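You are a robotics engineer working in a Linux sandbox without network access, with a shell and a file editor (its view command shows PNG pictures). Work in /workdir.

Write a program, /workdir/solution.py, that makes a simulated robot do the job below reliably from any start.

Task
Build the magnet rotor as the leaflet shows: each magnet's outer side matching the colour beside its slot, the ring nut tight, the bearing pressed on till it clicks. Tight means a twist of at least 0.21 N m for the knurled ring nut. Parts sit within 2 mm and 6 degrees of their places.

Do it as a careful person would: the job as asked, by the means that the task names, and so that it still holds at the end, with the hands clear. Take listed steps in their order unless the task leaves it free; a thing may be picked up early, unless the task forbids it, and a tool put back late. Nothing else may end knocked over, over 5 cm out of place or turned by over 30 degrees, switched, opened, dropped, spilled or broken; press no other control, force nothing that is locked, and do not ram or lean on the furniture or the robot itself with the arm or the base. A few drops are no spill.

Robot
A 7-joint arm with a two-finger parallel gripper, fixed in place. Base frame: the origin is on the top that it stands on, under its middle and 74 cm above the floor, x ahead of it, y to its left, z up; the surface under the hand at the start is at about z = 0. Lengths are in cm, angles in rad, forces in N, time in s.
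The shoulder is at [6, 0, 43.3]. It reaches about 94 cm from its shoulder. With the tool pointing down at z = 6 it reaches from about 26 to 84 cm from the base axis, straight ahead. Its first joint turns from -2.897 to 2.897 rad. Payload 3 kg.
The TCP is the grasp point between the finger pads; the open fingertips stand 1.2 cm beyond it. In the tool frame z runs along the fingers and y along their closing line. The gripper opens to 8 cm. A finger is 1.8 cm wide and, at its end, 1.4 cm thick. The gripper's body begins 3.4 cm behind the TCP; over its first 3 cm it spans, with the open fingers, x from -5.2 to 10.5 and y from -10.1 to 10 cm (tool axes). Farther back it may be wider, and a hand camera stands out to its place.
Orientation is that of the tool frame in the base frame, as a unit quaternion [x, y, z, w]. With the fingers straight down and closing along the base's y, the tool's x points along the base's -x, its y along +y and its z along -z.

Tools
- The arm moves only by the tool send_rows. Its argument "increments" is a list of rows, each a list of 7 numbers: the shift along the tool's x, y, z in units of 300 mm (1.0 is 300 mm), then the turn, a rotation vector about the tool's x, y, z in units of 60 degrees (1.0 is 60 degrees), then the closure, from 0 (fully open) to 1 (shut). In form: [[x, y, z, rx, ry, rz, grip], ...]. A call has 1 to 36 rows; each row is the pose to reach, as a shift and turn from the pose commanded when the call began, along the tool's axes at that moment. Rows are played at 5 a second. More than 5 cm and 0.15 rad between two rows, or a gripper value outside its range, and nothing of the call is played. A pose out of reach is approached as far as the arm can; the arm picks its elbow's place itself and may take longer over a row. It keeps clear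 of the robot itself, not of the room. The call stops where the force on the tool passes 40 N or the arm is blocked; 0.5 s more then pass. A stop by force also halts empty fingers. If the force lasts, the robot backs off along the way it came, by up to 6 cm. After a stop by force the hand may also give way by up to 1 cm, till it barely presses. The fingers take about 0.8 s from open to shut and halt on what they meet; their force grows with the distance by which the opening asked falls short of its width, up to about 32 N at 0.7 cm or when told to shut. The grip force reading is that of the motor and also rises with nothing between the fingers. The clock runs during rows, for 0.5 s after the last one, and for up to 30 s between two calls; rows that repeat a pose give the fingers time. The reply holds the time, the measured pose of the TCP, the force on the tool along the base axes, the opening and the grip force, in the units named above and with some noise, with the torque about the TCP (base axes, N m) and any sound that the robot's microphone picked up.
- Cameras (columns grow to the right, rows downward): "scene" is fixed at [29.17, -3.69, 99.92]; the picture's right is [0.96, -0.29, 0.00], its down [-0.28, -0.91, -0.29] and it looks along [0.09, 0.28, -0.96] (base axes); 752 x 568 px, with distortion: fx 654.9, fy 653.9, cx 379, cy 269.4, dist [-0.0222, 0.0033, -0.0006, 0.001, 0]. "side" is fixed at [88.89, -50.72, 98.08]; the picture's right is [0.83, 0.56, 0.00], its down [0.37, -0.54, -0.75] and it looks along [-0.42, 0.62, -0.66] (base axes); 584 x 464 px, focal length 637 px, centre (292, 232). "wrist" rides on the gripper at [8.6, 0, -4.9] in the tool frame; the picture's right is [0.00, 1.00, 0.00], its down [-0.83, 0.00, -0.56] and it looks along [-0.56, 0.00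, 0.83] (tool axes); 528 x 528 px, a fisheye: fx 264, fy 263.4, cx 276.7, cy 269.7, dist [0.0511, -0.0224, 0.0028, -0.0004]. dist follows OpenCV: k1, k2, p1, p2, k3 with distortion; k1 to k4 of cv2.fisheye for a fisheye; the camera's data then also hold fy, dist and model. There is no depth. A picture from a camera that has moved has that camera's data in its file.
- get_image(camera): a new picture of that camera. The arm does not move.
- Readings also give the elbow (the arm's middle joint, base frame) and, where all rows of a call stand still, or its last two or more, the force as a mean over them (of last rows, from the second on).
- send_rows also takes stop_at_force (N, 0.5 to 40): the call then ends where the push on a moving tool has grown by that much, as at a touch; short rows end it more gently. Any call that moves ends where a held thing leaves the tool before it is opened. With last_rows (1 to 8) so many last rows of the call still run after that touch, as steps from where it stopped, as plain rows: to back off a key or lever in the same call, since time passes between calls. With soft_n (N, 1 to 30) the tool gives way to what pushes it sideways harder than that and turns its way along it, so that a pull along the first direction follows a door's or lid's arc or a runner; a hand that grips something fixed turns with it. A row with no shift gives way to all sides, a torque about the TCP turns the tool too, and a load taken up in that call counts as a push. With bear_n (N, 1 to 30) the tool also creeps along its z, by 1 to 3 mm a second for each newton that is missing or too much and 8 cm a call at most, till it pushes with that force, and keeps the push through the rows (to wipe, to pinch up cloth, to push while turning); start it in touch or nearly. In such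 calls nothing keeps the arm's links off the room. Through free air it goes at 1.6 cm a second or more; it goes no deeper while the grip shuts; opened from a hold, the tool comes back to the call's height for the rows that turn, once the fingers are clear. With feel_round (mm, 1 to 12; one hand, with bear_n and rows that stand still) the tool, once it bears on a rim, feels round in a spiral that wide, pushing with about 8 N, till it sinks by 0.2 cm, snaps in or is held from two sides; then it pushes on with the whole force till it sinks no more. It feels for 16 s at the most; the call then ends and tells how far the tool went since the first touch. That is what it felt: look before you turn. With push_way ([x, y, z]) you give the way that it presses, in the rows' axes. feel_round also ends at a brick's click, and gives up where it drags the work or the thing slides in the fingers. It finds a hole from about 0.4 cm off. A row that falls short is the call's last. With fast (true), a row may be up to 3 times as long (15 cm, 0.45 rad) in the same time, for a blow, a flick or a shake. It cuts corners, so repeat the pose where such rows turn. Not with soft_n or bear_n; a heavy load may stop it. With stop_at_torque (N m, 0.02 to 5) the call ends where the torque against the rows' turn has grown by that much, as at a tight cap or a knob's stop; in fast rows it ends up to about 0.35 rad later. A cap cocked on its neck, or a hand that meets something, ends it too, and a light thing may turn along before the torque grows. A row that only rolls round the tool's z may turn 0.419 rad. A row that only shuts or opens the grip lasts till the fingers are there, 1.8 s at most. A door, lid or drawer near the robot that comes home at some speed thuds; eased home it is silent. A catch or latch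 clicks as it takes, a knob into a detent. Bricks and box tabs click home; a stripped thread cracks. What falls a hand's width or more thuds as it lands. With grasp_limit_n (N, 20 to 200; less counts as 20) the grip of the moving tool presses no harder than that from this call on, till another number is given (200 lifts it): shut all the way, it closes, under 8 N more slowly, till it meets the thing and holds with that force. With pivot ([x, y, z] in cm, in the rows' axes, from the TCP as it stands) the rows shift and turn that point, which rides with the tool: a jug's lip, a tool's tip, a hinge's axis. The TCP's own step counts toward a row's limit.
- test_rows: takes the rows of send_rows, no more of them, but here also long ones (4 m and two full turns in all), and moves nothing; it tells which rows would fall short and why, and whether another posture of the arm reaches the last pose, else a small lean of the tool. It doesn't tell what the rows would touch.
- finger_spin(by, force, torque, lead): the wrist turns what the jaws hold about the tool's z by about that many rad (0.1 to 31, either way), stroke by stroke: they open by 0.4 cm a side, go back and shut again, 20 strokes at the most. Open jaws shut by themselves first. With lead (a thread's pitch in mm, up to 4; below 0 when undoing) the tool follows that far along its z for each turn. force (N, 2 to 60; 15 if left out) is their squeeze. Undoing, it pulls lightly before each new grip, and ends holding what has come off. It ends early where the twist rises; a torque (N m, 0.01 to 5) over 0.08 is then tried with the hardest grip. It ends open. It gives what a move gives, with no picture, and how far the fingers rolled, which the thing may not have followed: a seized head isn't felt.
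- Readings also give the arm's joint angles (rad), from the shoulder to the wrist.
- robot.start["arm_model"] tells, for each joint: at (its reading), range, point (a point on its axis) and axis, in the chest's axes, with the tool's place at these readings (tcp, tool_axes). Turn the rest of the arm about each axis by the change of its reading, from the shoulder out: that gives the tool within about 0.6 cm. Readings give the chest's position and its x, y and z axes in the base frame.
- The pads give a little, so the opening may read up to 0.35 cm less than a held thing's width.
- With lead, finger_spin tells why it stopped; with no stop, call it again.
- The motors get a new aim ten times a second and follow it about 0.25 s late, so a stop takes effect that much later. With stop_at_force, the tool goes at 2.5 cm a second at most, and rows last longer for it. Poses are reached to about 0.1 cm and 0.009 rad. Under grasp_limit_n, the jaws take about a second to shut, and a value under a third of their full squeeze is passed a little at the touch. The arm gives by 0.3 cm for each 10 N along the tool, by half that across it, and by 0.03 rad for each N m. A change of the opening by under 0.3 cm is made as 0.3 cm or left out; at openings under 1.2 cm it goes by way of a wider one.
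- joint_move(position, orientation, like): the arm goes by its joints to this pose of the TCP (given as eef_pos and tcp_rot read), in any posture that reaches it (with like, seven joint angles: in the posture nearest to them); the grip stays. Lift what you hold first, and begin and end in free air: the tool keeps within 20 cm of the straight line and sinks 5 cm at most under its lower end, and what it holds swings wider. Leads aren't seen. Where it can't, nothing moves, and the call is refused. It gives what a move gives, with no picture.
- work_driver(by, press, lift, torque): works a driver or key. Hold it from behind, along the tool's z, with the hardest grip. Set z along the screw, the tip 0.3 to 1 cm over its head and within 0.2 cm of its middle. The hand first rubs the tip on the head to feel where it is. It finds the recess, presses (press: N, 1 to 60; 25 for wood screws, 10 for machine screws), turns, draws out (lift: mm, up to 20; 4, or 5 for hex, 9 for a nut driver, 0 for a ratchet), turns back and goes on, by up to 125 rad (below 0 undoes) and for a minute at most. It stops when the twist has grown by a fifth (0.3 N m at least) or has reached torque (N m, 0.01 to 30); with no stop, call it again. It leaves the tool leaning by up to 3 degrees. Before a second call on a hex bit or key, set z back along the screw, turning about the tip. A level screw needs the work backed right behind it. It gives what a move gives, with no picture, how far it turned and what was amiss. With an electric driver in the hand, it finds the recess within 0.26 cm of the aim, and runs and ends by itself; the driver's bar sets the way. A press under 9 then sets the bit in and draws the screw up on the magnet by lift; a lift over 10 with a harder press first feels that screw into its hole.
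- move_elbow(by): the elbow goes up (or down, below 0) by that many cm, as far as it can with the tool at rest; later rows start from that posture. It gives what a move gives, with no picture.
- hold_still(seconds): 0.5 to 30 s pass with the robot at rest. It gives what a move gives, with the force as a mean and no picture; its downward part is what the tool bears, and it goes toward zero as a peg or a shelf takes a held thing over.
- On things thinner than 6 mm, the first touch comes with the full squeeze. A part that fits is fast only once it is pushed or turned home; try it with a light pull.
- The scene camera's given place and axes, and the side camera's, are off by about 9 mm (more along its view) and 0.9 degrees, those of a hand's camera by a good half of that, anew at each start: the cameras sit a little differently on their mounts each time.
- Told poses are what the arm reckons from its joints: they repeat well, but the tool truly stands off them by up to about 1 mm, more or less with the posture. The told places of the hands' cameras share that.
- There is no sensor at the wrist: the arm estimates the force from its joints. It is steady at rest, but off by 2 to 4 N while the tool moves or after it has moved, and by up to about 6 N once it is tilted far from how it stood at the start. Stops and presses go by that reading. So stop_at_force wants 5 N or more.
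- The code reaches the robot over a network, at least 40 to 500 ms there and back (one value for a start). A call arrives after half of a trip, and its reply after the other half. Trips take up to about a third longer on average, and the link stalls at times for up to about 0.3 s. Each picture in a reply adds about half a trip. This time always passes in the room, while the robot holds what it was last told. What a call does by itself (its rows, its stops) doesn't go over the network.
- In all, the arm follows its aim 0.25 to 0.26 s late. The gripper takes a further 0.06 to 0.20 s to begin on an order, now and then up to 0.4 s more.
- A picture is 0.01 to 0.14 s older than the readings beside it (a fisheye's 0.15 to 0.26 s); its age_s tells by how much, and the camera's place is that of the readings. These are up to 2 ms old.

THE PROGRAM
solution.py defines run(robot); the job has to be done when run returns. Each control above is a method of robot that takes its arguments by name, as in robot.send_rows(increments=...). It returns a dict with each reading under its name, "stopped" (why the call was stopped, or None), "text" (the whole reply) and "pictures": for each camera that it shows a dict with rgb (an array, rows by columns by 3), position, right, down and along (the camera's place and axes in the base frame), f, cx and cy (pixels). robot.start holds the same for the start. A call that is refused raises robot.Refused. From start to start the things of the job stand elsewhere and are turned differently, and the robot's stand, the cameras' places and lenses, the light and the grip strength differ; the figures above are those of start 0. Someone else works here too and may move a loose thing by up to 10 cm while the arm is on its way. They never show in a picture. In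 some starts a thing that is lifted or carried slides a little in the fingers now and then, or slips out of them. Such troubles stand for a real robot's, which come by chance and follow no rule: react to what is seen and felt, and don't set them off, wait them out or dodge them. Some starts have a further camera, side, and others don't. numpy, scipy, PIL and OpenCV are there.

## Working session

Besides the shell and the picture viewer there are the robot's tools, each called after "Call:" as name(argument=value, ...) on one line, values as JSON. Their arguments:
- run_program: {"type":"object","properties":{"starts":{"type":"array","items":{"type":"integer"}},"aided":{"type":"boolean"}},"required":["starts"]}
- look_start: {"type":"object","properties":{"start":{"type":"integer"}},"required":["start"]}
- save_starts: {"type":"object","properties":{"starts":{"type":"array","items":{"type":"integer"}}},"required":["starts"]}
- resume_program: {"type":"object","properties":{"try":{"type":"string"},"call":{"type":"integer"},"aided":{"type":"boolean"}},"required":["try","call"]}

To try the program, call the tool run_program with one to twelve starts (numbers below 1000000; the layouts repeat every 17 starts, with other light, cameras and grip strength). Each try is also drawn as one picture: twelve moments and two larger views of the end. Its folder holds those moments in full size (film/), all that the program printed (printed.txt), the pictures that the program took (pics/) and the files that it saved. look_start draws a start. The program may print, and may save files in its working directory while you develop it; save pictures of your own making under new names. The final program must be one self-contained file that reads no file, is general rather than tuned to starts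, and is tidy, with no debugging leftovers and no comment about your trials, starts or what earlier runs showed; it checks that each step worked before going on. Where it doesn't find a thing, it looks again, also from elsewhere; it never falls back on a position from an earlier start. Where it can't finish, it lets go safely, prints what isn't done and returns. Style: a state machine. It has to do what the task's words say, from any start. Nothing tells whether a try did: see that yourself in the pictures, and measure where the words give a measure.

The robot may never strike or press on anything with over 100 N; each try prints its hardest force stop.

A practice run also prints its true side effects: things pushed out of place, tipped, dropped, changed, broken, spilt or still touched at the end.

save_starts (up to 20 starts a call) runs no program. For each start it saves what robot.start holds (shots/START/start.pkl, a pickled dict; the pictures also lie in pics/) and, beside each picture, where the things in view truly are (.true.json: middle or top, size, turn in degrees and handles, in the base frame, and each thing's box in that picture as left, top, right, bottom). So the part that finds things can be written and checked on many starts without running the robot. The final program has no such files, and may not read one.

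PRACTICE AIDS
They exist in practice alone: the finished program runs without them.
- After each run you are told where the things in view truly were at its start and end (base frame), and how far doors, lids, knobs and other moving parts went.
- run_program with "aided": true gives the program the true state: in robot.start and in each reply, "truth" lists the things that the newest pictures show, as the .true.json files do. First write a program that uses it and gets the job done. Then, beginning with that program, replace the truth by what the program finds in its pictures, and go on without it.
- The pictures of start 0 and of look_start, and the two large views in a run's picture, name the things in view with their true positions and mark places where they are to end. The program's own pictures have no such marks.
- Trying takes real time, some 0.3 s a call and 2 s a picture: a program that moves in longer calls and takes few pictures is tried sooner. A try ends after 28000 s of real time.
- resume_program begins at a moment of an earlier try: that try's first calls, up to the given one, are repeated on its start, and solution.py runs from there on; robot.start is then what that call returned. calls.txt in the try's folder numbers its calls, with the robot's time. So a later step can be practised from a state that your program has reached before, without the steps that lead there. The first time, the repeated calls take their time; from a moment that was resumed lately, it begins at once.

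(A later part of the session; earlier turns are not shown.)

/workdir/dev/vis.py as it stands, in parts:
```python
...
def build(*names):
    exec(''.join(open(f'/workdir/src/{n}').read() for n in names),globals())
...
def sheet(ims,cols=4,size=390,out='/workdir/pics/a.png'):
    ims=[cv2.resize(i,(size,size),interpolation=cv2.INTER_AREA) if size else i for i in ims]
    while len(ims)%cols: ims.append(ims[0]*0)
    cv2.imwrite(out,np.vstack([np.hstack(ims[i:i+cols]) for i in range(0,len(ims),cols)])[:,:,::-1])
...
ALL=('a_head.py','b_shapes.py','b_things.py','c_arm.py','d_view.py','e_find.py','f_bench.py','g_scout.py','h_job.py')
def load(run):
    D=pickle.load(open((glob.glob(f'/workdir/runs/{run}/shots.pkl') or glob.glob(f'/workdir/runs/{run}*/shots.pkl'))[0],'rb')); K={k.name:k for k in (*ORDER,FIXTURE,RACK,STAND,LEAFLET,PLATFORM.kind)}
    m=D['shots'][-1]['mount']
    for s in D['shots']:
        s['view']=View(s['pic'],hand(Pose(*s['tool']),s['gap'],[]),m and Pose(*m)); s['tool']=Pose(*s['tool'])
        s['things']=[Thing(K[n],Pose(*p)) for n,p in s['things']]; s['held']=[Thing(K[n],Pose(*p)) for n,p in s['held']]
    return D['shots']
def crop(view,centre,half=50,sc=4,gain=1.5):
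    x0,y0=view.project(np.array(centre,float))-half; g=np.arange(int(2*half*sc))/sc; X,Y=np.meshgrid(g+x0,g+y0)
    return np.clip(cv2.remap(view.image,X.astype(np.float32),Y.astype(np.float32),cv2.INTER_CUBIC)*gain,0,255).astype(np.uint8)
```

```bash
cd /workdir; cat src/h_job.py; cat dev/log.py dev/drop.py dev/show.sh dev/stats.py dev/vis.py dev/mk.sh
```

```text
# ---------------------------------------------------------------- the job

class Job:
    """The state machine: each state does one step, checks it, and gives the state to go on with."""

    PATIENCE = 14  # how many setbacks one part may give
    TWISTS = (0.3, 0.3, 0.3, 0.26, 0.26, 0.23, 0.215)  # N m, asked in turn, as the pads may slip first; tight is 0.21

    def __init__(self, robot):
        self.arm, self.bench = Arm(robot), Bench()
        self.planner = Planner(self.arm, self.bench)
        self.scout = Scout(robot, self.arm, self.bench, self.planner)
        self.surveyed = self.missing = False
        self.done = 0  # how many parts are checked to be home
        self.setbacks = self.tries = 0  # with this part, and to mount it in this grip
        self.tightenings = 0
        self.plan = self.descent = self.last_place = None

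    @property
    def kind(self):
        return ORDER[self.done]

    def run(self):
        state = self.survey
        while state:
            try:
                state = state()
            except Trouble as trouble:
                print(f"{state.__name__}: {trouble}")
                state = self.retry()

    def retry(self):
        self.setbacks += 1
        self.planner.whim = 0.15 * min(self.setbacks - 1, 4)
        return self.recover if self.setbacks <= self.PATIENCE else self.give_up

    def lose(self, part):
        self.bench.replace(part)
        self.missing, self.last_place = True, part.centre * [1, 1, 0]

    def survey(self):
        self.scout.survey()
        self.surveyed, self.last_place = True, self.bench.fixed[FIXTURE].pose.p
        return self.choose

    def choose(self):
        """Picks the next part and the way to take it; one that can't be mounted as it lies is set down anew first."""
        parts = sorted((part for part in self.bench.loose if part.kind is self.kind), key=lambda part: part.stands)
        if self.missing or not parts:
            return self.search
        standing = [part for part in parts if part.stands]
        self.plan = self.planner.pick(standing, self.bench.seats(self.kind)) or self.planner.rescue(parts[0])
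        if not self.plan:
            self.lose(parts[0])
            raise Trouble(f"the hand can't get at the {self.kind.name}")
        return self.approach

    def search(self):
        self.missing = False
        self.scout.search(self.kind, self.last_place)
        return self.choose

    def approach(self):
        """Comes down over the part, and makes sure on the way that it is still there."""
        arm, planned, route = self.arm, self.plan.part, self.plan.route
        arm.travel(route, self.bench.obstacles(), self.plan.gap)
        part, views = planned, []
        for pose in route.way[:2]:
            arm.reach(pose)
            view = self.scout.look()
            if not view.shows(part.centre[None], self.bench.things(part))[0]:
                continue
            views.append(view)
            seen = self.scout.follow(part, views)
            if not seen or flat_distance(seen.centre, planned.centre) > 0.5:
                self.lose(seen or part)
                raise Trouble(f"the {part.kind.name} is not where it was")
            part = seen
        shift = part.pose * planned.pose.inverse()
        self.plan = self.plan._replace(part=part, route=route._replace(way=[shift * pose for pose in route.way]))
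        return self.grasp

    def grasp(self):
        arm, plan, grip = self.arm, self.plan, self.plan.route.way[-1]
        arm.place_exactly(grip.raised(Planner.HOVER - 1.5), within=0.05)
        if arm.touch(grip, 8, 0.4) and arm.pose.p[2] > grip.p[2] + 0.25:
            self.lose(plan.part)
            raise Trouble(f"the fingers met something at the {self.kind.name}")
        arm.place_exactly(grip, within=0.05)
        arm.send([arm.aim] * 7, 0.0)
        if not arm.grips(plan.width):
            arm.set_gap(plan.gap)
            self.lose(plan.part)
            raise Trouble(f"the fingers did not close on the {self.kind.name}")
        self.bench.replace(plan.part)
        arm.take(plan.load.at(grip * plan.load.pose), plan.width)
        self.tries = 0
        arm.move(arm.aim.raised(2.0), step=0.6)
        return self.set_down if plan.rest else self.carry

    def bring(self, route):
        """Carries the part to the second pose of a route; gives the view there, and whether the part has shown."""
        arm, scout = self.arm, self.scout
        arm.travel(route, self.bench.obstacles())
        seen = scout.follow_load(scout.look())
        arm.reach(route.way[1])
        view = scout.look()
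        if not arm.grips(arm.width):
            raise Trouble(f"the {self.kind.name} has left the fingers")
        return view, seen if self.kind is MAGNET else scout.follow_load(view)  # the core's paint is like a magnet's

    def set_down(self):
        self.put_down(self.plan.rest)
        return self.retry()

    def put_down(self, rest):
        """Puts the held part on a free spot, tilted like rest, and draws the hand back."""
        arm = self.arm
        route = self.planner.put(arm.load, arm.width, rest) or self.planner.put(arm.load, arm.width, *arm.held())
        if not route:
            raise Trouble(f"there is no place to set the {self.kind.name} down")
        target = route.way[-1] * arm.load.pose
        self.bring(route)
        goal = target * arm.load.pose.inverse()
        if arm.room([goal], arm.width, self.bench.obstacles()) < 0 or goal.apply(HAND_CORNERS)[:, 2].min() < 0.1:
            raise Trouble(f"the {self.kind.name} has turned in the fingers")
        arm.place_exactly(goal.raised(1.5), within=0.05)
        arm.touch(goal.raised(0.06), 8, 0.15)
        arm.set_gap(arm.width + 0.8)
        self.lose(*arm.held())
        arm.load = None
        arm.move(arm.aim.raised(Planner.HOVER), step=0.6)

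    def carry(self):
        """Brings the part over its seat, and measures both in one picture."""
        arm, bench, kind = self.arm, self.bench, self.kind
        self.tries += 1
        route = self.planner.place(arm.load, bench.seats(kind))
        if not route:
            raise Trouble(f"the {kind.name} can't be brought to its seat")
        view, seen = self.bring(route)
        if not seen:
            raise Trouble(f"the {kind.name} is not in the fingers as it was taken")
        self.scout.follow_base(kind, [view])
        self.plan = self.plan._replace(part=bench.seated(*arm.held()))
        self.descent = self.planner.descent(arm.load, self.plan.part.pose, bench.obstacles())
        return self.mount

    def mount(self):
        """Lowers the part onto the rotor, and lets go once it is guided."""
        arm, part, (hover, low, *_) = self.arm, self.plan.part, self.descent
        rim = hover.p[2] - 1.5
        if part.kind is SHAFT:
            self.key_in(low, rim)
        else:
            self.slide_on(low, rim)
        if arm.pose.p[2] > rim - 1.0 or not arm.grips(arm.width):
            raise Trouble(f"the {part.kind.name} does not go on")
        arm.load = None
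        self.bench.rotor.append(part)
        arm.set_gap(part.kind.width + 0.8)
        return self.inspect

    def slide_on(self, low, rim):
        """Goes down; where the part meets the rim, it pushes on from where that has led it, or else hops aside."""
        arm, hop = self.arm, 0.11 if self.kind is MAGNET else 0.16
        for forward, aside in ((0, 0), (-1, 0), (1, 0), (0, 1), (0, -1), (-2, 0), (2, 0)):
            goal = low.moved(hop * (forward * heading(low.yaw) + aside * heading(low.yaw + TAU / 4)))
            arm.place_exactly(goal.at_height(rim + 0.5))
            if arm.touch(goal, 8) and arm.pose.p[2] > rim - 0.5:
                arm.touch(Pose(arm.pose.at_height(goal.p[2]).p, goal.R), 8)
            if self.kind is not MAGNET and arm.pose.p[2] > rim - 0.5:
                arm.bear_down(10, feel_round=3)
            if arm.pose.p[2] < rim - 0.5:
                break
            arm.move(arm.aim.at_height(rim + 0.5), step=0.5)
        if low.p[2] + 0.5 < arm.pose.p[2] < rim - 0.5:
            arm.bear_down(6, feel_round=2)

    def key_in(self, low, rim):
        """Turns the shaft on the fixture, the way that the nut will, until its flats drop into the pocket."""
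        arm, aside = self.arm, 0.08 * (self.tries > 1) * heading(2.4 * self.tries)
        low, axis = low.moved(aside), self.plan.part.pose.p + aside
        arm.place_exactly(low.at_height(rim + 0.5))
        arm.touch(low, 8)
        for angles in np.split(np.linspace(0, KEY_SEARCH, 109)[1:], 12):
            if arm.pose.p[2] < rim - 0.4:
                break
            arm.bear_down(6, [low.turned(angle * UP, axis).at_height(arm.aim.p[2]) for angle in angles])
        for force in (6, 6, 10):
            if arm.pose.p[2] > low.p[2] + 0.15:
                arm.bear_down(force)

    def inspect(self):
        """Looks whether the last part is on the rotor, and how far down."""
        scout, kind = self.scout, self.kind
        views = self.views_of(self.bench.rotor[-1])
        scout.follow_base(kind, views)
        height = scout.height_on_rotor(self.bench.rotor[-1], views)
        if height is None:
            if kind is not MAGNET or scout.slot_is_empty(views):
                self.lose(self.bench.rotor[-1])
            raise Trouble(f"the {kind.name} does not show on the rotor")
        if kind is NUT and self.tightenings < (1 if height < kind.seat + 0.12 else 2):
            return self.tighten
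        if kind is BEARING or height > kind.seat + (0.45 if kind is MAGNET else 0.25):
            return self.press
        return self.accept

    def views_of(self, part):
        """A slanted and a steep view of a mounted part."""
        arm = self.arm
        if flat_distance(arm.aim.p, part.pose.p) > 2.0 or arm.aim.p[2] > LOW - 1:
            self.go_over(part, LOW - 3, part.kind.width + 0.8)
        arm.move(arm.aim.at_height(max(14.0, part.pose.p[2] + part.kind.height + 3.5)), step=1.5, rest=1)
        slanted, above = self.scout.look(), arm.aim.at_height(LOW + 0.5)
        arm.move(above)
        for back in (above.moved(-distance * heading(above.yaw)) for distance in (6.0, 3.0)):
            if (arm.kinematics.follow(along([above, back]), arm.joints) is not None
                    and arm.room([back], arm.gap, self.bench.obstacles()) > 1.5):
                arm.move(back, rest=1)
                break
        return [slanted, self.scout.look()]

    def go_over(self, part, height, gap):
        """Brings the upright tool over a mounted part, to just above this height; gives the pose at the height."""
        yaws = part.pose.yaw + (np.array([0, np.pi]) if part.kind is MAGNET else np.arange(12) * TAU / 12)
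        place = part.pose.p if part.kind is MAGNET else self.bench.seats(NUT)[0].p
        route = self.planner.over(part, upright(place).at_height(height).p, gap, yaws)
        if not route:
            raise Trouble(f"the hand can't get at the {part.kind.name}")
        self.arm.travel(route, self.bench.obstacles(), gap)
        self.arm.move(route.way[1])
        return route.way[2].at_height(height)

    def tighten(self):
        """Screws the nut down until the twist has risen."""
        arm = self.arm
        grip = self.go_over(self.bench.rotor[-1], NUT.rest + NUT.grip, NUT.width + 1.4)
        arm.place_exactly(grip.raised(2.0))
        if arm.touch(grip, 8) and arm.pose.p[2] > grip.p[2] + 0.25:
            raise Trouble("the fingers met something at the ring nut")
        for twist in self.TWISTS:
            stopped = arm.call("finger_spin", by=25, force=15, torque=twist, lead=1.0) or ""
            arm.gap_asked = max(arm.gap, NUT.width + 1.0)
            slipped_at = re.search(r"at about (\d+\.\d+) N", stopped)
            if "rose to the torque" in stopped or (slipped_at and float(slipped_at[1]) > 0.215):
                self.tightenings += 1
                return self.inspect
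            arm.place_exactly(tool_pose(grip.raised(-0.3).p, arm.aim.yaw), within=0.05)
        raise Trouble(f"the ring nut did not come tight; {stopped}")

    def press(self):
        """Pushes the part home with the fingertips; the bearing till it clicks."""
        arm, part, kind = self.arm, self.bench.rotor[-1], self.kind
        home = kind.seat + kind.height + FINGERTIP
        gap = {MAGNET: 0.0, BEARING: 1.45}.get(kind, 2.2)
        goal = self.go_over(part, max(home, SHAFT.seat + SHAFT.height + FINGERTIP - 1.0), gap)
        arm.place_exactly(arm.aim)
        arm.touch(goal.at_height(home - 0.3), 8)
        for force in (12, 18, 24, 30, 30) if kind is BEARING else (10,):
            arm.bear_down(force, [goal.at_height(arm.aim.p[2])] * 8)
            if self.clicked:
                break
        reached = arm.pose.p[2]
        arm.move(arm.aim.raised(1.5), step=0.5)
        if reached > home + 0.2 or (kind is BEARING and not self.clicked):
            raise Trouble(f"the {kind.name} does not go home")
        return self.accept

    @property
    def clicked(self):
        return any(word in sound for sound in self.arm.sounds for word in ("snap", "click"))

    def accept(self):
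        bench = self.bench
        if self.kind is CORE:  # the slots that point along the arm's reach leave it the least choice: they go first
            core = bench.rotor[-1].pose
            outward = bearing_of(core.p - self.arm.kinematics.shoulder)
            bench.slots = sorted(range(6), key=lambda slot: -abs(np.cos(core.yaw + slot * TAU / 6 - outward)))
        elif self.kind is MAGNET:
            bench.slots.pop(0)
        self.done += 1
        self.setbacks = self.planner.whim = 0
        self.arm.sounds.clear()
        return self.choose if self.done < len(ORDER) else self.finish

    def back_off(self):
        """Draws the hand back; a part that has left it is looked for on the rotor, if it was over its seat."""
        arm = self.arm
        arm.aim = arm.pose
        if arm.load and not arm.grips(arm.width):
            (part,), arm.load = arm.held(), None
            if flat_distance(part.pose.p, self.bench.seated(part).pose.p) < 1.0:
                self.bench.rotor.append(self.bench.seated(part))
            else:
                self.lose(part)
        arm.leave()

    def recover(self):
        """Takes the job up where the hand and the bench now stand."""
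        self.back_off()
        if not self.surveyed:
            return self.survey
        if self.done == len(ORDER):
            return self.finish
        if not self.arm.load:
            return self.inspect if len(self.bench.rotor) > self.done else self.choose
        if self.tries >= 3 and self.kind is not SHAFT:
            self.plan = self.plan._replace(rest=Thing(self.kind, upright([0, 0, 0])))
        return self.set_down if self.plan.rest else self.carry

    def finish(self):
        self.arm.leave()
        self.arm.move(self.arm.aim.at_height(max(self.arm.aim.p[2], LOW + 6)))
        print("The rotor is built.")

    def give_up(self):
        print("Not done:", ", ".join(kind.name for kind in ORDER[self.done:]))
        try:
            self.back_off()
            if self.arm.load:
                self.put_down(*self.arm.held())
                self.arm.leave()
        except Trouble as trouble:
            print(f"The hand could not be cleared: {trouble}")


def run(robot):
    Job(robot).run()


# ================================================================ development logging (not part of the solution)
import pickle, sys, traceback
np.set_printoptions(precision=2, suppress=True, linewidth=200)
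LOG = open('log.txt', 'w'); SHOTS = []; CTX = {}
def say(*a): print(*a, file=LOG, flush=True)
def _true(kind, near):
    w = kind.name.split()[-1]
    c = [t for t in CTX.get('truth') or [] if t['name'].split()[-1] == w]
    return min(c, key=lambda t: np.linalg.norm(np.array(t['centre']) - near)) if c else None
def _err(thing):
    c = thing.pose.apply([0, 0, thing.kind.height / 2]); t = _true(thing.kind, c)
    if not t: return f'at {thing.pose.p} yaw {np.degrees(thing.pose.yaw):.0f}'
    return f"at {thing.pose.p} err {c - t['centre']} dyaw {np.degrees(wrap(thing.pose.yaw - np.radians(t['yaw']), thing.kind.period or 1e-9)):.0f} tilt {t.get('tilt')}/{np.degrees(np.arccos(thing.pose.R[2, 2].clip(-1, 1))):.0f}"
class _Robot:
    def __init__(s, r): s.r = r; s.start = r.start; s.Refused = r.Refused; s.n = 0
    def __getattr__(s, name):
        def f(**k):
            s.n += 1
            try: r = getattr(s.r, name)(**k)
            except s.Refused as e: say(f'    #{s.n} {name} REFUSED {e}'); raise
            if name == 'get_image': CTX['truth'] = r.get('truth'); CTX['pic'] = r['pictures'].get('wrist')
            o = {a: b for a, b in k.items() if a not in ('increments', 'position', 'orientation', 'like', 'push_way', 'camera')}
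            if o or r.get('stopped') or r.get('heard'):
                say(f"    #{s.n} t{r['time']:.0f} {name} {o} p {r['eef_pos']} F {r['ft_force']} gap {r['finger_gap']}", *[f'{a}: {str(r[a])[:150]}' for a in ('stopped', 'heard', 'fingers rolled') if r.get(a)])
            return r
        return f
_look = Scout.look
def look(self):
    v = _look(self); j = CTX['job']
    SHOTS.append(dict(tag=f"{CTX['state']} {ORDER[min(j.done, 10)].name} {j.done}", pic=CTX['pic'], tool=tuple(self.arm.pose), gap=self.arm.gap, truth=CTX['truth'], mount=self.mount and tuple(self.mount), call=self.robot.n,
                      things=[(t.kind.name, tuple(t.pose)) for t in self.bench.things()], held=[(t.kind.name, tuple(t.pose)) for t in self.arm.held()]))
    say(f'  shot {len(SHOTS) - 1} call {self.robot.n}')
    for h in self.arm.held():
        c = h.pose.apply([0, 0, h.kind.height / 2]); t = _true(h.kind, c)
        if t: say('  INHAND', h.kind.name, 'true', self.arm.pose.inverse().apply(t['centre']), 'tilt', t.get('tilt'), 'model', self.arm.pose.inverse().apply(c), 'gap', self.arm.gap)
    return v
Scout.look = look
_refit = Scout.refit
def refit(self, thing, views, twists, others):
    r = _refit(self, thing, views, twists, others); seen, q = r if r[0] else fit(thing, views, twists, others)
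    l = likeness(seen, views[-1:], others, unseen=1.0 - thing.stands)
    say(f'  refit {thing.kind.name} n{len(views)} q {q:.2f} like {l:.2f} moved {seen.centre - thing.centre} turned {np.linalg.norm(seen.pose.angle_to(thing.pose)):.2f}', _err(seen), '' if r[0] else 'REJECTED')
    return r
Scout.refit = refit
_stray, _fallen, _sil = stray_places, fallen_part, silhouette_pose
def stray_places(part, views, middle, half, things):
    r = _stray(part, views, middle, half, things); t = _true(part, np.array(middle))
    say(f'  stray n{len(views)} half {half}', *r, 'true', t and (t['centre'], t.get('tilt'))); return r
def silhouette_pose(*a):
    r = _sil(*a); say(f'  silhouette {r[1]:.2f}'); return r
def fallen_part(part, views, place, things):
    r = _fallen(part, views, place, things)
    say('  fallen', r and (f'centre {r.centre} up {r.pose.R[2]} low {r.lowest:.2f} ' + _err(r))); return r
_rescue = Planner.rescue
def rescue(self, part):
    t0 = time.process_time(); p = _rescue(self, part)
    say('  rescue', p and f'cost {p.cost:.2f} w {p.width} gap {p.gap:.1f} lean {np.arcsin(-p.route.way[-1].R[2, 0]):.2f} at {p.route.way[-1].p} tilt {np.arccos(p.rest.pose.R[2, 2].clip(-1, 1)):.2f}', f'{time.process_time() - t0:.0f}s'); return p
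Planner.rescue = rescue
_fb = Scout.follow_base
def follow_base(self, kind, views):
    a = self.bench.base_of(kind); _fb(self, kind, views); b = self.bench.base_of(kind); top = [0, 0, a.kind.height]
    if True: say(f'  base {a.kind.name} n{len(views)} top {b.pose.apply(top)} moved {b.pose.apply(top) - a.pose.apply(top)}', _err(b), 'KEPT' if a is b else '')
Scout.follow_base = follow_base
_hr = Scout.height_on_rotor
def hr(self, part, views):
    h = _hr(self, part, views); say('  height', h, _err(part)); return h
Scout.height_on_rotor = hr
_sightings = sightings
def sightings(kind, views, *a):
    r = _sightings(kind, views, *a)
    say(f'  sightings {kind.name} n{len(views)}', [round(s, 2) for s, _ in r], _err(r[0][1]) if r else '')
    return r
def _wrap(name):
    f = getattr(Job, name)
    def g(self):
        CTX['state'] = name; p = self.arm.pose
        say(f"[{name}] {ORDER[min(self.done, 10)].name} {self.done} t{self.arm.reply['time']:.0f} cpu{time.process_time():.0f} call {self.scout.robot.n} p {p.p} yaw {np.degrees(p.yaw):.0f} lean {-p.R[2, 0]:.2f} gap {self.arm.gap}")
        try: return f(self)
        except Trouble as e: say('  TROUBLE', e); print(f'  ({self.done}) ', end=''); raise
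    g.__name__ = name; setattr(Job, name, g)
for _n in STATES: _wrap(_n)
def run(robot):
    job = CTX['job'] = Job(_Robot(robot))
    try:
        if 'prepare' in globals(): prepare(job)
        job.run()
    except Exception: traceback.print_exc(file=sys.stdout)
    finally: pickle.dump(dict(shots=SHOTS, truth=CTX.get('truth'), start=robot.start.get('pictures')), open('shots.pkl', 'wb'))
    print('time', job.arm.reply['time'])
def prepare(job):
    rng = np.random.default_rng(int(job.arm.robot.start['pictures']['wrist']['rgb'].sum()) % 100000)
    todo = {int(rng.choice([0, 1, 1, -1])), *map(int, rng.choice(np.arange(2, 8), 2, replace=False)), int(rng.choice([8, 9, 9, 10, 10]))}
    print('drops', sorted(todo)); carry = Job.carry
    def dropping(self):
        if self.done not in todo: return carry(self)
        todo.discard(self.done); arm = self.arm
        top = arm.aim.at_height(max(arm.aim.p[2] + rng.uniform(2, 5), rng.uniform(6, 15)) + 1.5 * (self.kind is SHAFT)); arm.move(top)
        side = self.bench.fixed[FIXTURE].pose.p - top.p; side[2] = 0
        goal = top.moved(rng.uniform(0, 3) * side / np.linalg.norm(side) + [rng.uniform(-2, 2), rng.uniform(-2, 2), 0]).turned(rng.uniform(-.5, .5) * top.R[:, 1])
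        try: arm.move(goal)
        except Trouble: pass
        arm.set_gap(min(8, arm.width + 1.0)); say('  TEST DROP from', arm.pose.p); raise Trouble('test drop')
    dropping.__name__ = 'carry'; Job.carry = dropping
#!/bin/bash
# show.sh run from-pattern lines
f=$(ls -d /workdir/runs/$1 /workdir/runs/$1* 2>/dev/null|head -1)/log.txt
sed -n "/$2/,\$p" $f | grep -v "^\[choose\|^\[accept\|^\[recover" | sed -e "s/stopped: stopped in row/STOP/; s/: the force on the tool changed.*/ force/; s/send_rows //; s/{'stop_at_force': 8}/touch/; s/; the commanded.*//; s/ cpu[0-9]*//; s/dyaw -\?0 tilt 0\/0//; s/  */ /g" | awk '/^ shot/{printf "s%s",$2; next} {print}' | cut -c1-170 | head -${3:-60}
import re,glob,sys,collections,numpy as np
np.set_printoptions(precision=2,suppress=True,linewidth=220)
R=collections.defaultdict(list); M=collections.defaultdict(list); H=collections.defaultdict(list); P=[]
for f in sorted(sum((glob.glob(f'/workdir/runs/{a}_*/log.txt') for a in sys.argv[1:]),[])):
    st=None; n=0
    for l in open(f):
        m=re.match(r'\[(\w+)\] ([a-z ]+) \d',l)
        if m:
            if st and st[0]=='mount': M[st[1]].append(cur)
            if st and st[0]=='press': P.append((f.split('/')[-2][4:],st[1],cur))
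            st=m.groups(); n=0; cur=''
        m=re.match(r'  refit (.*) n\d q (\S+) like (\S+) .*?(?:err \[(.*?)\]|$)',l)
        if m: R[st[0],m[1],n].append([float(m[2]),float(m[3]),*(map(float,m[4].split()) if m[4] else [0,0,0]),'REJ' in l]); n+=1
        if 'stop_at_force' in l: cur+='t'
        elif 'feel_round' in l: cur+='f'
        elif 'bear_n' in l: cur+='b'
        if 'heard' in l: cur+='('+l.split('heard: ')[1].strip()+')'
        m=re.match(r'  height (\S+)',l)
        if m: H[st[1]].append(m[1][:4])
for k,v in R.items():
    v=np.array(v); g=v[v[:,5]==0]
    if len(g): print(k,len(v),'rej',int(v[:,5].sum()),'q',np.percentile(g[:,0],[0,10,50]),'like',np.percentile(g[:,1],[0,10,50]),'exy',np.percentile(np.hypot(g[:,2],g[:,3]),[50,90,100]),'ez',np.percentile(g[:,4],[0,50,100]))
for k,v in M.items():
    if k!='shaft': print('mount',k,dict(collections.Counter(v)))
for k,v in H.items(): print('height',k,dict(collections.Counter(x[:3] if k!='bearing' else x for x in v)))
print(P)
import sys,pickle,json,glob,time
def build(*names):
    exec(''.join(open(f'/workdir/src/{n}').read() for n in names),globals())
def nominal_tool(pic):
    cam=View(pic).told
    Rn=np.array([[0,1,0],[-0.8268,0,-0.5625],[-0.5625,0,0.8268]]).T
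    return cam*Pose(np.array([8.6,0,-4.9]),Rotation.from_matrix(Rn).as_matrix()).inverse()
def draw(view,things,half=70,sc=3,gain=1.4,others=(),centre=None):
    c=view.project(things[0].pose.apply([0,0,things[0].kind.height/2]) if centre is None else centre)
    x0,y0=c-half; n=int(2*half*sc)
    g=np.arange(n)/sc; X,Y=np.meshgrid(g+x0,g+y0)
    im=np.clip(cv2.remap(view.image,X.astype(np.float32),Y.astype(np.float32),cv2.INTER_CUBIC)*gain,0,255).astype(np.uint8)
    for t in things:
        o=Outline(view,t,[u for u in [*things,*others] if u is not t])
        if not len(o.edges): continue
        o.snap(t.pose,1.5); ag=o.agreement(t.pose)
        for p,a in zip(o.drawn(t.pose),ag):
            cv2.circle(im,tuple(((p-[x0,y0])*sc*16).astype(int)),12,(0,255,0) if a>0.3 else (255,0,255),-1,cv2.LINE_AA,4)
    return im
def sheet(ims,cols=4,size=390,out='/workdir/pics/a.png'):
    ims=[cv2.resize(i,(size,size),interpolation=cv2.INTER_AREA) if size else i for i in ims]
    while len(ims)%cols: ims.append(ims[0]*0)
    cv2.imwrite(out,np.vstack([np.hstack(ims[i:i+cols]) for i in range(0,len(ims),cols)])[:,:,::-1])
def shots(run):
    D=pickle.load(open(glob.glob(f'/workdir/runs/{run}/shots.pkl')[0],'rb'))
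    for s in D['shots']:
        s['view']=View(s['pic'],hand(Pose(*s['tool']),s['gap'],[]))
    D['by']=lambda tag:[s['view'] for s in D['shots'] if s['tag'].startswith(tag)]
    return D
def wire(view,things,sc=1.0,gain=1.5):
    im=np.clip(cv2.resize(view.image,None,fx=sc,fy=sc,interpolation=cv2.INTER_CUBIC)*gain,0,255).astype(np.uint8)
    for t in things:
        o=Outline(view,t)
        for p in o.drawn(t.pose)[::2]: cv2.circle(im,tuple((((p+.5)*sc-.5)*16).astype(int)),8,(0,255,0),-1,cv2.LINE_AA,4)
    return im
def true_things(D):
    o={}
    mags=sorted([t for t in D['truth'] if 'magnet' in t['name']],key=lambda t:np.hypot(*t['centre'][:2]))
    c=np.array(mags[0]['centre']); P=upright([c[0],c[1],0],bearing_of(np.array(mags[-1]['centre'])-c))
    o={'fixture':Thing(FIXTURE,P*upright([-15,3,0])),'rack':Thing(RACK,P*upright([8,0,0])),'stand':Thing(STAND,P*upright([-30,12,0]))}
    K={'shaft':SHAFT,'core':CORE,'plate':PLATE,'nut':NUT,'bearing':BEARING}
    for i,t in enumerate(mags): o[f'magnet{i}']=Thing(MAGNET,upright([*t['centre'][:2],0.4],np.radians(t['yaw'])))
    for t in D['truth']:
        n=t['name'].split()[-1]; p=upright([*t['centre'][:2],t['foot_top_z'][0]],np.radians(t['yaw']))
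        if n=='leaflet': o[n]=Thing(LEAFLET,p*upright([0,-9.65,0])*LEAFLET_LEAN)
        if n in K: o[n]=Thing(K[n],p)
    return o
def calib(D,views,F):
    S=[]
    for v in views:
        v.camera=v.told
        c=candidates(FIXTURE,[v],F.pose.p,3)
        if c:
            t,q=fit(c[0][1].at(upright(c[0][1].pose.p,F.pose.yaw)),[v],freedom(0.25,0.25,yaw=0.03))
            if q>0.3: S.append((v,t))
    m,f,q=fit_mount(F,S)
    for s in D['shots']: s['view'].camera=s['view'].told*m
    return m,f,q,len(S)
VISION=('a_head.py','b_shapes.py','b_things.py','d_view.py','e_find.py')
ALL=('a_head.py','b_shapes.py','b_things.py','c_arm.py','d_view.py','e_find.py','f_bench.py','g_scout.py','h_job.py')
def load(run):
    D=pickle.load(open((glob.glob(f'/workdir/runs/{run}/shots.pkl') or glob.glob(f'/workdir/runs/{run}*/shots.pkl'))[0],'rb')); K={k.name:k for k in (*ORDER,FIXTURE,RACK,STAND,LEAFLET,PLATFORM.kind)}
    m=D['shots'][-1]['mount']
    for s in D['shots']:
        s['view']=View(s['pic'],hand(Pose(*s['tool']),s['gap'],[]),m and Pose(*m)); s['tool']=Pose(*s['tool'])
        s['things']=[Thing(K[n],Pose(*p)) for n,p in s['things']]; s['held']=[Thing(K[n],Pose(*p)) for n,p in s['held']]
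    return D['shots']
def crop(view,centre,half=50,sc=4,gain=1.5):
    x0,y0=view.project(np.array(centre,float))-half; g=np.arange(int(2*half*sc))/sc; X,Y=np.meshgrid(g+x0,g+y0)
    return np.clip(cv2.remap(view.image,X.astype(np.float32),Y.astype(np.float32),cv2.INTER_CUBIC)*gain,0,255).astype(np.uint8)
#!/bin/bash
# usage: mk.sh [dev|final] [extra dev files]
cd /workdir
cat src/[a-h]_*.py > /tmp/sol.py
if [ "$1" = dev ]; then
  shift
  echo "STATES = [n for n in 'survey choose search approach grasp carry mount inspect tighten press accept recover finish give_up set_down'.split() if hasattr(Job, n)]" >> /tmp/sol.py
  cat dev/log.py "$@" >> /tmp/sol.py
fi
cp /tmp/sol.py solution.py; python -m pyflakes solution.py 2>/dev/null | head; python -c "import ast;ast.parse(open('solution.py').read())"; wc -l solution.py
```

```bash
cd /workdir; head -60 runs/018_start21/log.txt | cut -c1-220; ls runs/018_start21 runs/018_start21/pics | head -30
```

```text
[survey] shaft 0 t0 cpu0 call 0 p [27.72 39.83 31.73] yaw 180 lean -0.00 gap 8.01
  shot 0 call 6
  shot 1 call 12
  shot 2 call 14
  shot 3 call 16
  shot 4 call 18
  sightings leaflet n5 [0.09, 0.05, 0.03] at [51.62 47.91  0.  ] err [ -0.38  -9.99 -13.3 ] dyaw -0 tilt 0/63
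  shot 5 call 20
  shot 6 call 22
  shot 7 call 25
  shot 8 call 27
  sightings leaflet n9 [0.1, 0.02, 0.01] at [52.28 47.97  0.  ] yaw -0
  shot 9 call 29
  shot 10 call 31
  shot 11 call 33
  shot 12 call 36
  sightings fixture n1 [0.38] at [39.86 33.44  0.  ] yaw 1
  sightings fixture n1 [0.59] at [39.33 33.88  0.  ] yaw 0
  sightings fixture n1 [0.58] at [39.97 33.38  0.  ] yaw 1
  sightings fixture n1 [0.6] at [40.65 33.87  0.  ] yaw 0
  sightings fixture n1 [0.59] at [40.06 33.11  0.  ] yaw 0
  sightings fixture n1 [0.49] at [40.35 33.15  0.  ] yaw 0
  sightings fixture n1 [0.45] at [40.66 33.49  0.  ] yaw 90
  sightings fixture n1 [0.42] at [40.72 33.96  0.  ] yaw 1
  sightings fixture n1 [0.42] at [39.9  33.19  0.  ] yaw 1
  sightings fixture n1 [0.4] at [40.42 34.11  0.  ] yaw 90
  sightings fixture n1 [0.52] at [40.28 33.53  0.  ] yaw 0
  sightings fixture n1 [0.48] at [39.65 33.74  0.  ] yaw 1
  sightings fixture n1 [0.4] at [39.65 34.3   0.  ] yaw 1
  sightings rack n13 [0.5, 0.34, 0.14] at [63.05 30.92  0.  ] yaw -0
  sightings core n13 [0.61, 0.02, 0.02] at [57.24 42.58  0.05] err [-0.06 -0.12  0.05] dyaw 0 tilt 0/0
  sightings plate n13 [0.82, 0.14, 0.02] at [10.18 34.55  0.  ] err [-0.02 -0.05  0.  ] dyaw -0 tilt 0/0
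  sightings stand n13 [0.54, 0.23, 0.11] at [25.05 42.89  0.  ] yaw -0
  sightings shaft n13 [0.1, 0.1, 0.04] at [41.99 49.09 -0.42] err [ 1.49 29.59 -0.49] dyaw -0 tilt 0/0
  sightings bearing n13 [0.46, 0.1, 0.09] at [70.52 36.48 -0.11] err [-0.08 -0.02 -0.11] dyaw -0 tilt 0/0
  sightings ring nut n13 [0.64, 0.23, 0.16] at [49.32 37.54 -0.14] err [ 0.02 -0.06 -0.14] dyaw -0 tilt 0/0
[choose] shaft 0 t77 cpu62 call 36 p [41.89 27.51 17.01] yaw 104 lean 0.00 gap 8.01
[search] shaft 0 t77 cpu62 call 36 p [41.89 27.51 17.01] yaw 104 lean 0.00 gap 8.01
  shot 13 call 38
  shot 14 call 41
  shot 15 call 43
  sightings shaft n3 [0.14, 0.09, 0.08] at [42.1  49.88  0.02] err [ 1.6  30.38 -0.05] dyaw -0 tilt 0/0
  stray n3 half 20 [32.51 48.08  1.6 ] [40.31 17.78  2.8 ] [43.61 48.38  1.6 ] true ([40.5, 19.5, 5.5], 0)
  shot 16 call 46
  shot 17 call 50
  shot 18 call 54
  shot 19 call 59
  sightings shaft n4 [0.01, 0.01] at [31.65 51.55  0.17] err [-8.85 32.05  0.1 ] dyaw -0 tilt 0/0
  stray n4 half 3 [32.21 50.18  0.4 ] true ([40.5, 19.5, 5.5], 0)
  silhouette 0.25
  fallen None
  shot 20 call 64
  shot 21 call 68
  shot 22 call 72
  shot 23 call 77
  sightings shaft n4 [] 
  stray n4 half 3 true ([40.5, 19.5, 5.5], 0)
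  shot 24 call 82
  shot 25 call 86
  shot 26 call 90
runs/018_start21:
calls.txt
film
film.png
log.txt
pics
printed.txt
shots.pkl
solution.py

runs/018_start21/pics:
000_scene.json
000_scene.png
000_side.json
000_side.png
000_wrist.json
000_wrist.png
008_wrist.json
008_wrist.png
016_wrist.json
016_wrist.png
019_wrist.json
019_wrist.png
021_wrist.json
021_wrist.png
024_wrist.json
024_wrist.png
027_wrist.json
027_wrist.png
029_wrist.json
```

```bash
cd /workdir; for s in 21 33 26; do echo == $s; grep -n -B6 -A2 "stopped in\|STOP\|stopped:" runs/018_start$s/log.txt | grep -v "stop_at_force" | grep -n -B3 "force on the tool\|blocked\|REFUSED" | cut -c1-330 | head -24; done; grep -c REFUSED runs/018*/log.txt; grep -h REFUSED runs/01[5-8]*/log.txt | sed 's/#[0-9]*//' | cut -c1-200 | sort | uniq -c | sort -rn | head
```

```text
== 21
4-313-  stray n4 half 3 [70.31 34.58  1.6 ] true ([40.5, 19.5, 5.5], 0)
5-314-  silhouette 0.38
6-315-  fallen None
7:316:    #656 t1388 joint_move {} p [23.31, 59.87, 15.56] F [0.9, 0.0, 0.2] gap 8.01 stopped: the force on the tool passed its limit at 71 N (the readings are from after the stop); the commanded pose is now the measured one
== 33
4-72-  shot 27 call 111
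5-73-  shot 28 call 113
6-74-  shot 29 call 116
7:75:    #120 t273 send_rows {} p [3.09, 56.3, 28.43] F [-0.1, 0.0, -0.3] gap 7.99 stopped: stopped in row 4: the force on the tool passed its limit at 134 N (the readings are from after the stop); the commanded pose is now the measured one
8:76-    #122 joint_move REFUSED it found no way there; nothing moved
== 26
3-198-  sightings shaft n4 [] 
4-199-  stray n4 half 3 true ([60.9, 5.9, 3.3], 59)
5-200-  shot 82 call 351
6:201-    #355 joint_move REFUSED it found no way there; nothing moved
7:202:    #357 t777 send_rows {} p [4.23, 66.01, 23.46] F [0.3, 0.2, 0.0] gap 7.94 stopped: stopped in row 2: the force on the tool passed its limit at 40 N (the readings are from after the stop); the commanded pose is now the measured one
runs/018_start18/log.txt:0
runs/018_start20/log.txt:78
runs/018_start21/log.txt:89
runs/018_start22/log.txt:0
runs/018_start24/log.txt:7
runs/018_start26/log.txt:16
runs/018_start27/log.txt:0
runs/018_start28/log.txt:0
runs/018_start29/log.txt:0
runs/018_start33/log.txt:7
runs/018_start34/log.txt:1
runs/018_start8/log.txt:0
    264      joint_move REFUSED it found no way there; nothing moved
```

```bash
cd /workdir; cat > /tmp/a.py <<'E'
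exec(open('/workdir/dev/vis.py').read()); build(*ALL)
S=load('018_start21')
ims=[np.clip(S[i]['view'].image*1.2,0,255).astype(np.uint8) for i in (2,9,11)]
ims+=[crop(S[i]['view'],[40.5,19.5,4],60,3,1.2) for i in (2,9,11)]
sheet(ims,3,500)
E
python /tmp/a.py
```

```text
(no output)
```

View /workdir/pics/a.png

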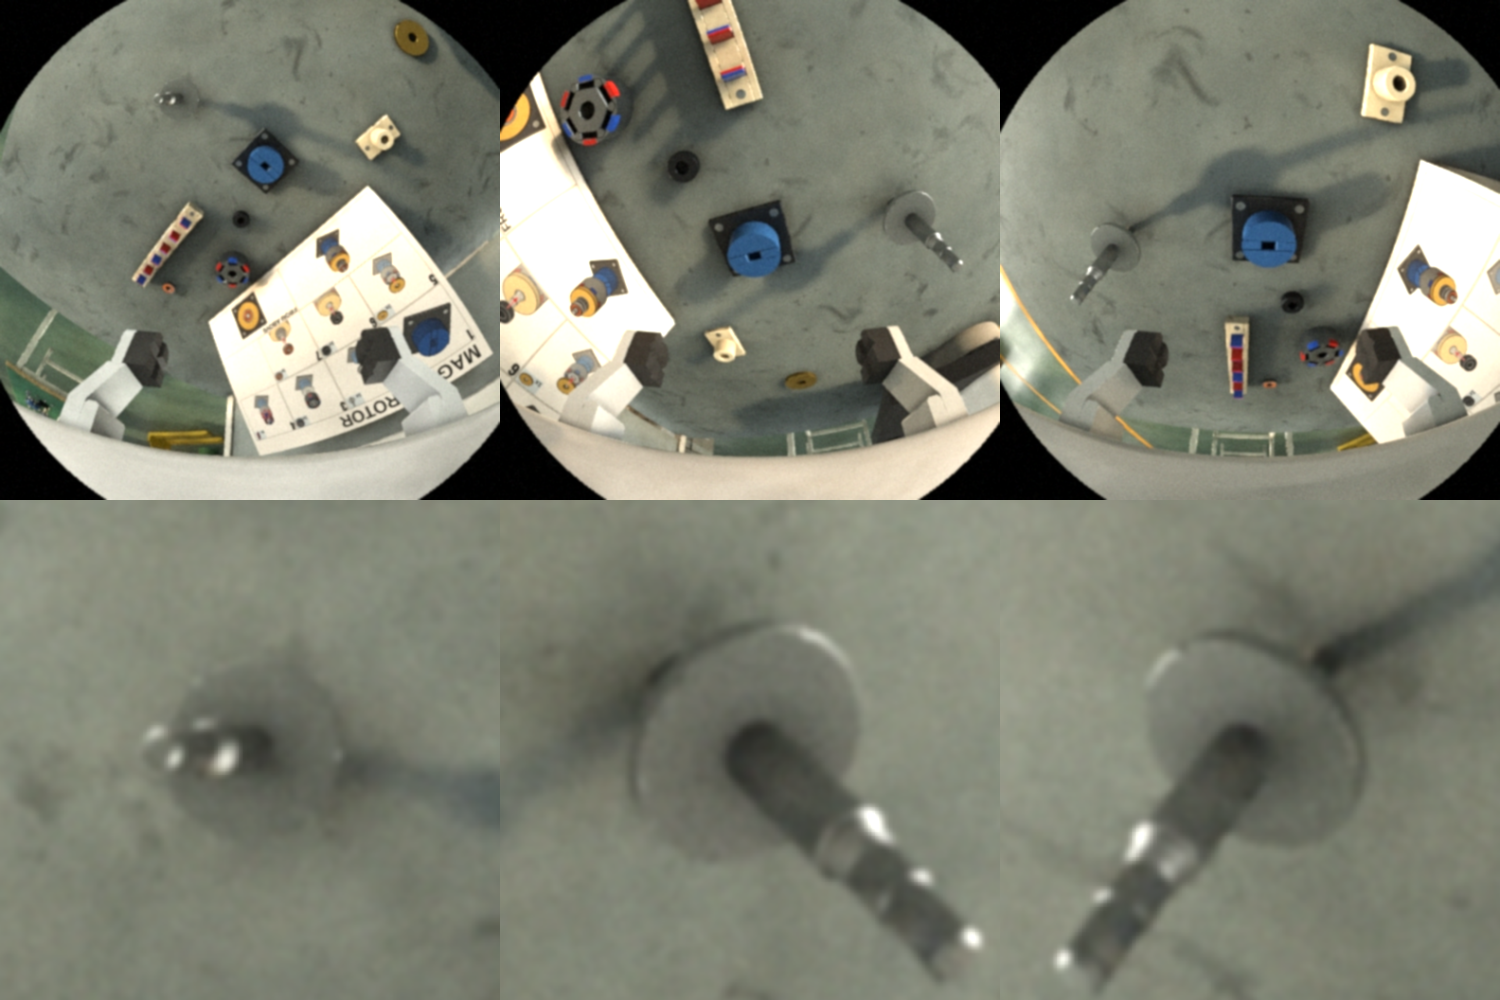

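```bash
cd /workdir; for k in shaft leaflet core plate bearing "ring nut" rack stand; do echo "== $k"; for f in runs/01[578]*/log.txt; do echo -n "$(basename $(dirname $f) | sed 's/.*start//'):"; sed -n '1,/^\[choose/p' $f | grep -m1 "sightings $k" | sed 's/.* n[0-9]* \[\([^]]*\)\].*/\1/' | cut -d, -f1,2 | tr -d ' \n'; echo -n "  "; done; echo; done; nproc; cat dev/t13.py | head -40
```

```text
== shaft
0:0.67,0.15  11:0.59,0.13  12:0.63,0.17  13:0.62,0.12  2:0.53,0.13  3:0.54,0.12  4:0.61,0.09  5:0.58,0.1  6:0.62,0.11  7:0.6,0.11  8:0.5,0.14  9:0.49,0.09  17:0.55,0.12  31:0.59,0.08  32:0.54,0.17  18:0.55,0.1  20:0.54,0.15  21:0.1,0.1  22:0.6,0.15  24:0.6,0.09  26:0.56,0.1  27:0.59,0.17  28:0.59,0.13  29:0.72,0.14  33:0.58,0.11  34:0.65,0.15  8:0.5,0.17  
== leaflet
0:0.31,0.06  11:0.37,0.09  12:0.37,0.13  13:0.32,0.13  2:0.16,0.05  3:0.34,0.1  4:0.25,0.08  5:0.23,0.08  6:0.37,0.15  7:0.26,0.09  8:0.24,0.04  9:0.27,0.08  17:0.15,0.04  31:0.11,0.09  32:0.27,0.11  18:0.21,0.09  20:0.3,0.05  21:0.09,0.05  22:0.2,0.05  24:0.22,0.03  26:0.22,0.07  27:0.21,0.07  28:0.32,0.08  29:0.36,0.17  33:0.23,0.05  34:0.29,0.04  8:0.29,0.04  
== core
0:0.62,0.03  11:0.69,0.01  12:0.67,0.02  13:0.75,0.02  2:0.59,0.01  3:0.64,0.02  4:0.61,0.04  5:0.58,0.02  6:0.71,0.01  7:0.71,0.01  8:0.55,0.01  9:0.77,0.01  17:0.5,0.02  31:0.69,0.01  32:0.7,0.01  18:0.59,0.01  20:0.7,0.02  21:0.61,0.02  22:0.6,0.02  24:0.72,0.01  26:0.7,0.01  27:0.59,0.02  28:0.7  29:0.78,0.02  33:0.65,0.02  34:0.65,0.03  8:0.56,0.01  
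== plate
0:0.78  11:0.89,0.03  12:0.82  13:0.8  2:0.81  3:0.83  4:0.88  5:0.74  6:0.8,0.03  7:0.8,0.04  8:0.83,0.05  9:0.9  17:0.78  31:0.9,0.16  32:0.75,0.03  18:0.86  20:0.88  21:0.82,0.14  22:0.85,0.04  24:0.76  26:0.87  27:0.73  28:0.95,0.09  29:0.85  33:0.15  34:0.81  8:0.85,0.04  
== bearing
0:0.57,0.06  11:0.55,0.08  12:0.69  13:0.57,0.02  2:0.51,0.09  3:0.57,0.03  4:0.66,0.24  5:0.54,0.08  6:0.54,0.38  7:0.69,0.11  8:0.49,0.13  9:0.65,0.1  17:0.5  31:0.6,0.13  32:0.58,0.19  18:0.5,0.05  20:0.61,0.06  21:0.46,0.1  22:0.47,0.04  24:0.67,0.09  26:0.62,0.08  27:0.48,0.07  28:0.58,0.1  29:0.76  33:0.7,0.2  34:0.63  8:0.51,0.13  
== ring nut
0:0.74,0.24  11:0.74,0.22  12:0.7,0.2  13:0.8,0.15  2:0.64,0.21  3:0.75,0.3  4:0.63,0.19  5:0.68,0.23  6:0.85,0.14  7:0.7,0.29  8:0.66,0.23  9:0.73,0.23  17:0.71,0.32  31:0.8,0.21  32:0.75,0.17  18:0.49,0.35  20:0.81,0.17  21:0.64,0.23  22:0.72,0.21  24:0.67,0.12  26:0.67,0.36  27:0.64,0.24  28:0.75,0.27  29:0.74,0.29  33:0.82,0.25  34:0.76,0.23  8:0.67,0.24  
== rack
0:0.53,0.15  11:0.56,0.11  12:0.58,0.07  13:0.59,0.17  2:0.53,0.13  3:0.63,0.21  4:0.52,0.37  5:0.53,0.13  6:0.64,0.17  7:0.58,0.1  8:0.5,0.07  9:0.52,0.19  17:0.47,0.12  31:0.58,0.4  32:0.55,0.13  18:0.48,0.36  20:0.48,0.24  21:0.5,0.34  22:0.51,0.06  24:0.49,0.14  26:0.48,0.08  27:0.49,0.15  28:0.58,0.12  29:0.52,0.09  33:0.54,0.16  34:0.53,0.1  8:0.46,0.06  
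== stand
0:0.64,0.05  11:0.55,0.05  12:0.64,0.05  13:0.69,0.02  2:0.62,0.02  3:0.65,0.36  4:0.64,0.28  5:0.6,0.48  6:0.57,0.09  7:0.65,0.04  8:0.63,0.08  9:0.64,0.12  17:0.65,0.1  31:0.62,0.11  32:0.56,0.25  18:0.44  20:0.65,0.4  21:0.54,0.23  22:0.61,0.33  24:0.62,0.04  26:0.63,0.11  27:0.63,0.14  28:0.58,0.08  29:0.61,0.05  33:0.65,0.04  34:0.62,0.02  8:0.62,0.09  
2
exec(open('/workdir/dev/vis.py').read()); build(*ALL); np.set_printoptions(precision=2,suppress=True,linewidth=220)
ims=[]
def test(run,kind,idx,mid,drop=None):
    S=load(run); V=[S[i]['view'] for i in idx]; th=[t for t in S[idx[0]]['things'] if not (drop and t.kind is kind)]
    t0=time.time(); P=stray_places(kind,V,np.array(mid,float),22,th); t1=time.time(); print(run,'places',P,f'{t1-t0:.1f}s')
    for p in P[:2]:
        pose,ov=silhouette_pose(kind,V,p,th); t2=time.time(); f=fallen_part(kind,V,p,th); print('  ',p,f'ov {ov:.2f} {t2-t1:.1f}s',Thing(kind,pose).centre,pose.R[2],f and (f.centre,f.pose.R[2],round(f.lowest,2),round(fit(f,V,freedom(.01,.01),th)[1],2)))
        for v in V[:4]: ims.append(draw(v,[f or Thing(kind,pose)],45 if kind is not MAGNET else 30,4,1.4,th))
if __name__=='__main__':
    S=load('015_start11'); test('015_start11',MAGNET,[i for i,s in enumerate(S) if s['tag']=='search magnet 7'][:4],[57,44,0])
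    test('015_start7',CORE,[21,22,23,26],[33,20,0])
    test('015_start13',BEARING,[94,95],[68,42,0])
    sheet(ims,4,300)
```

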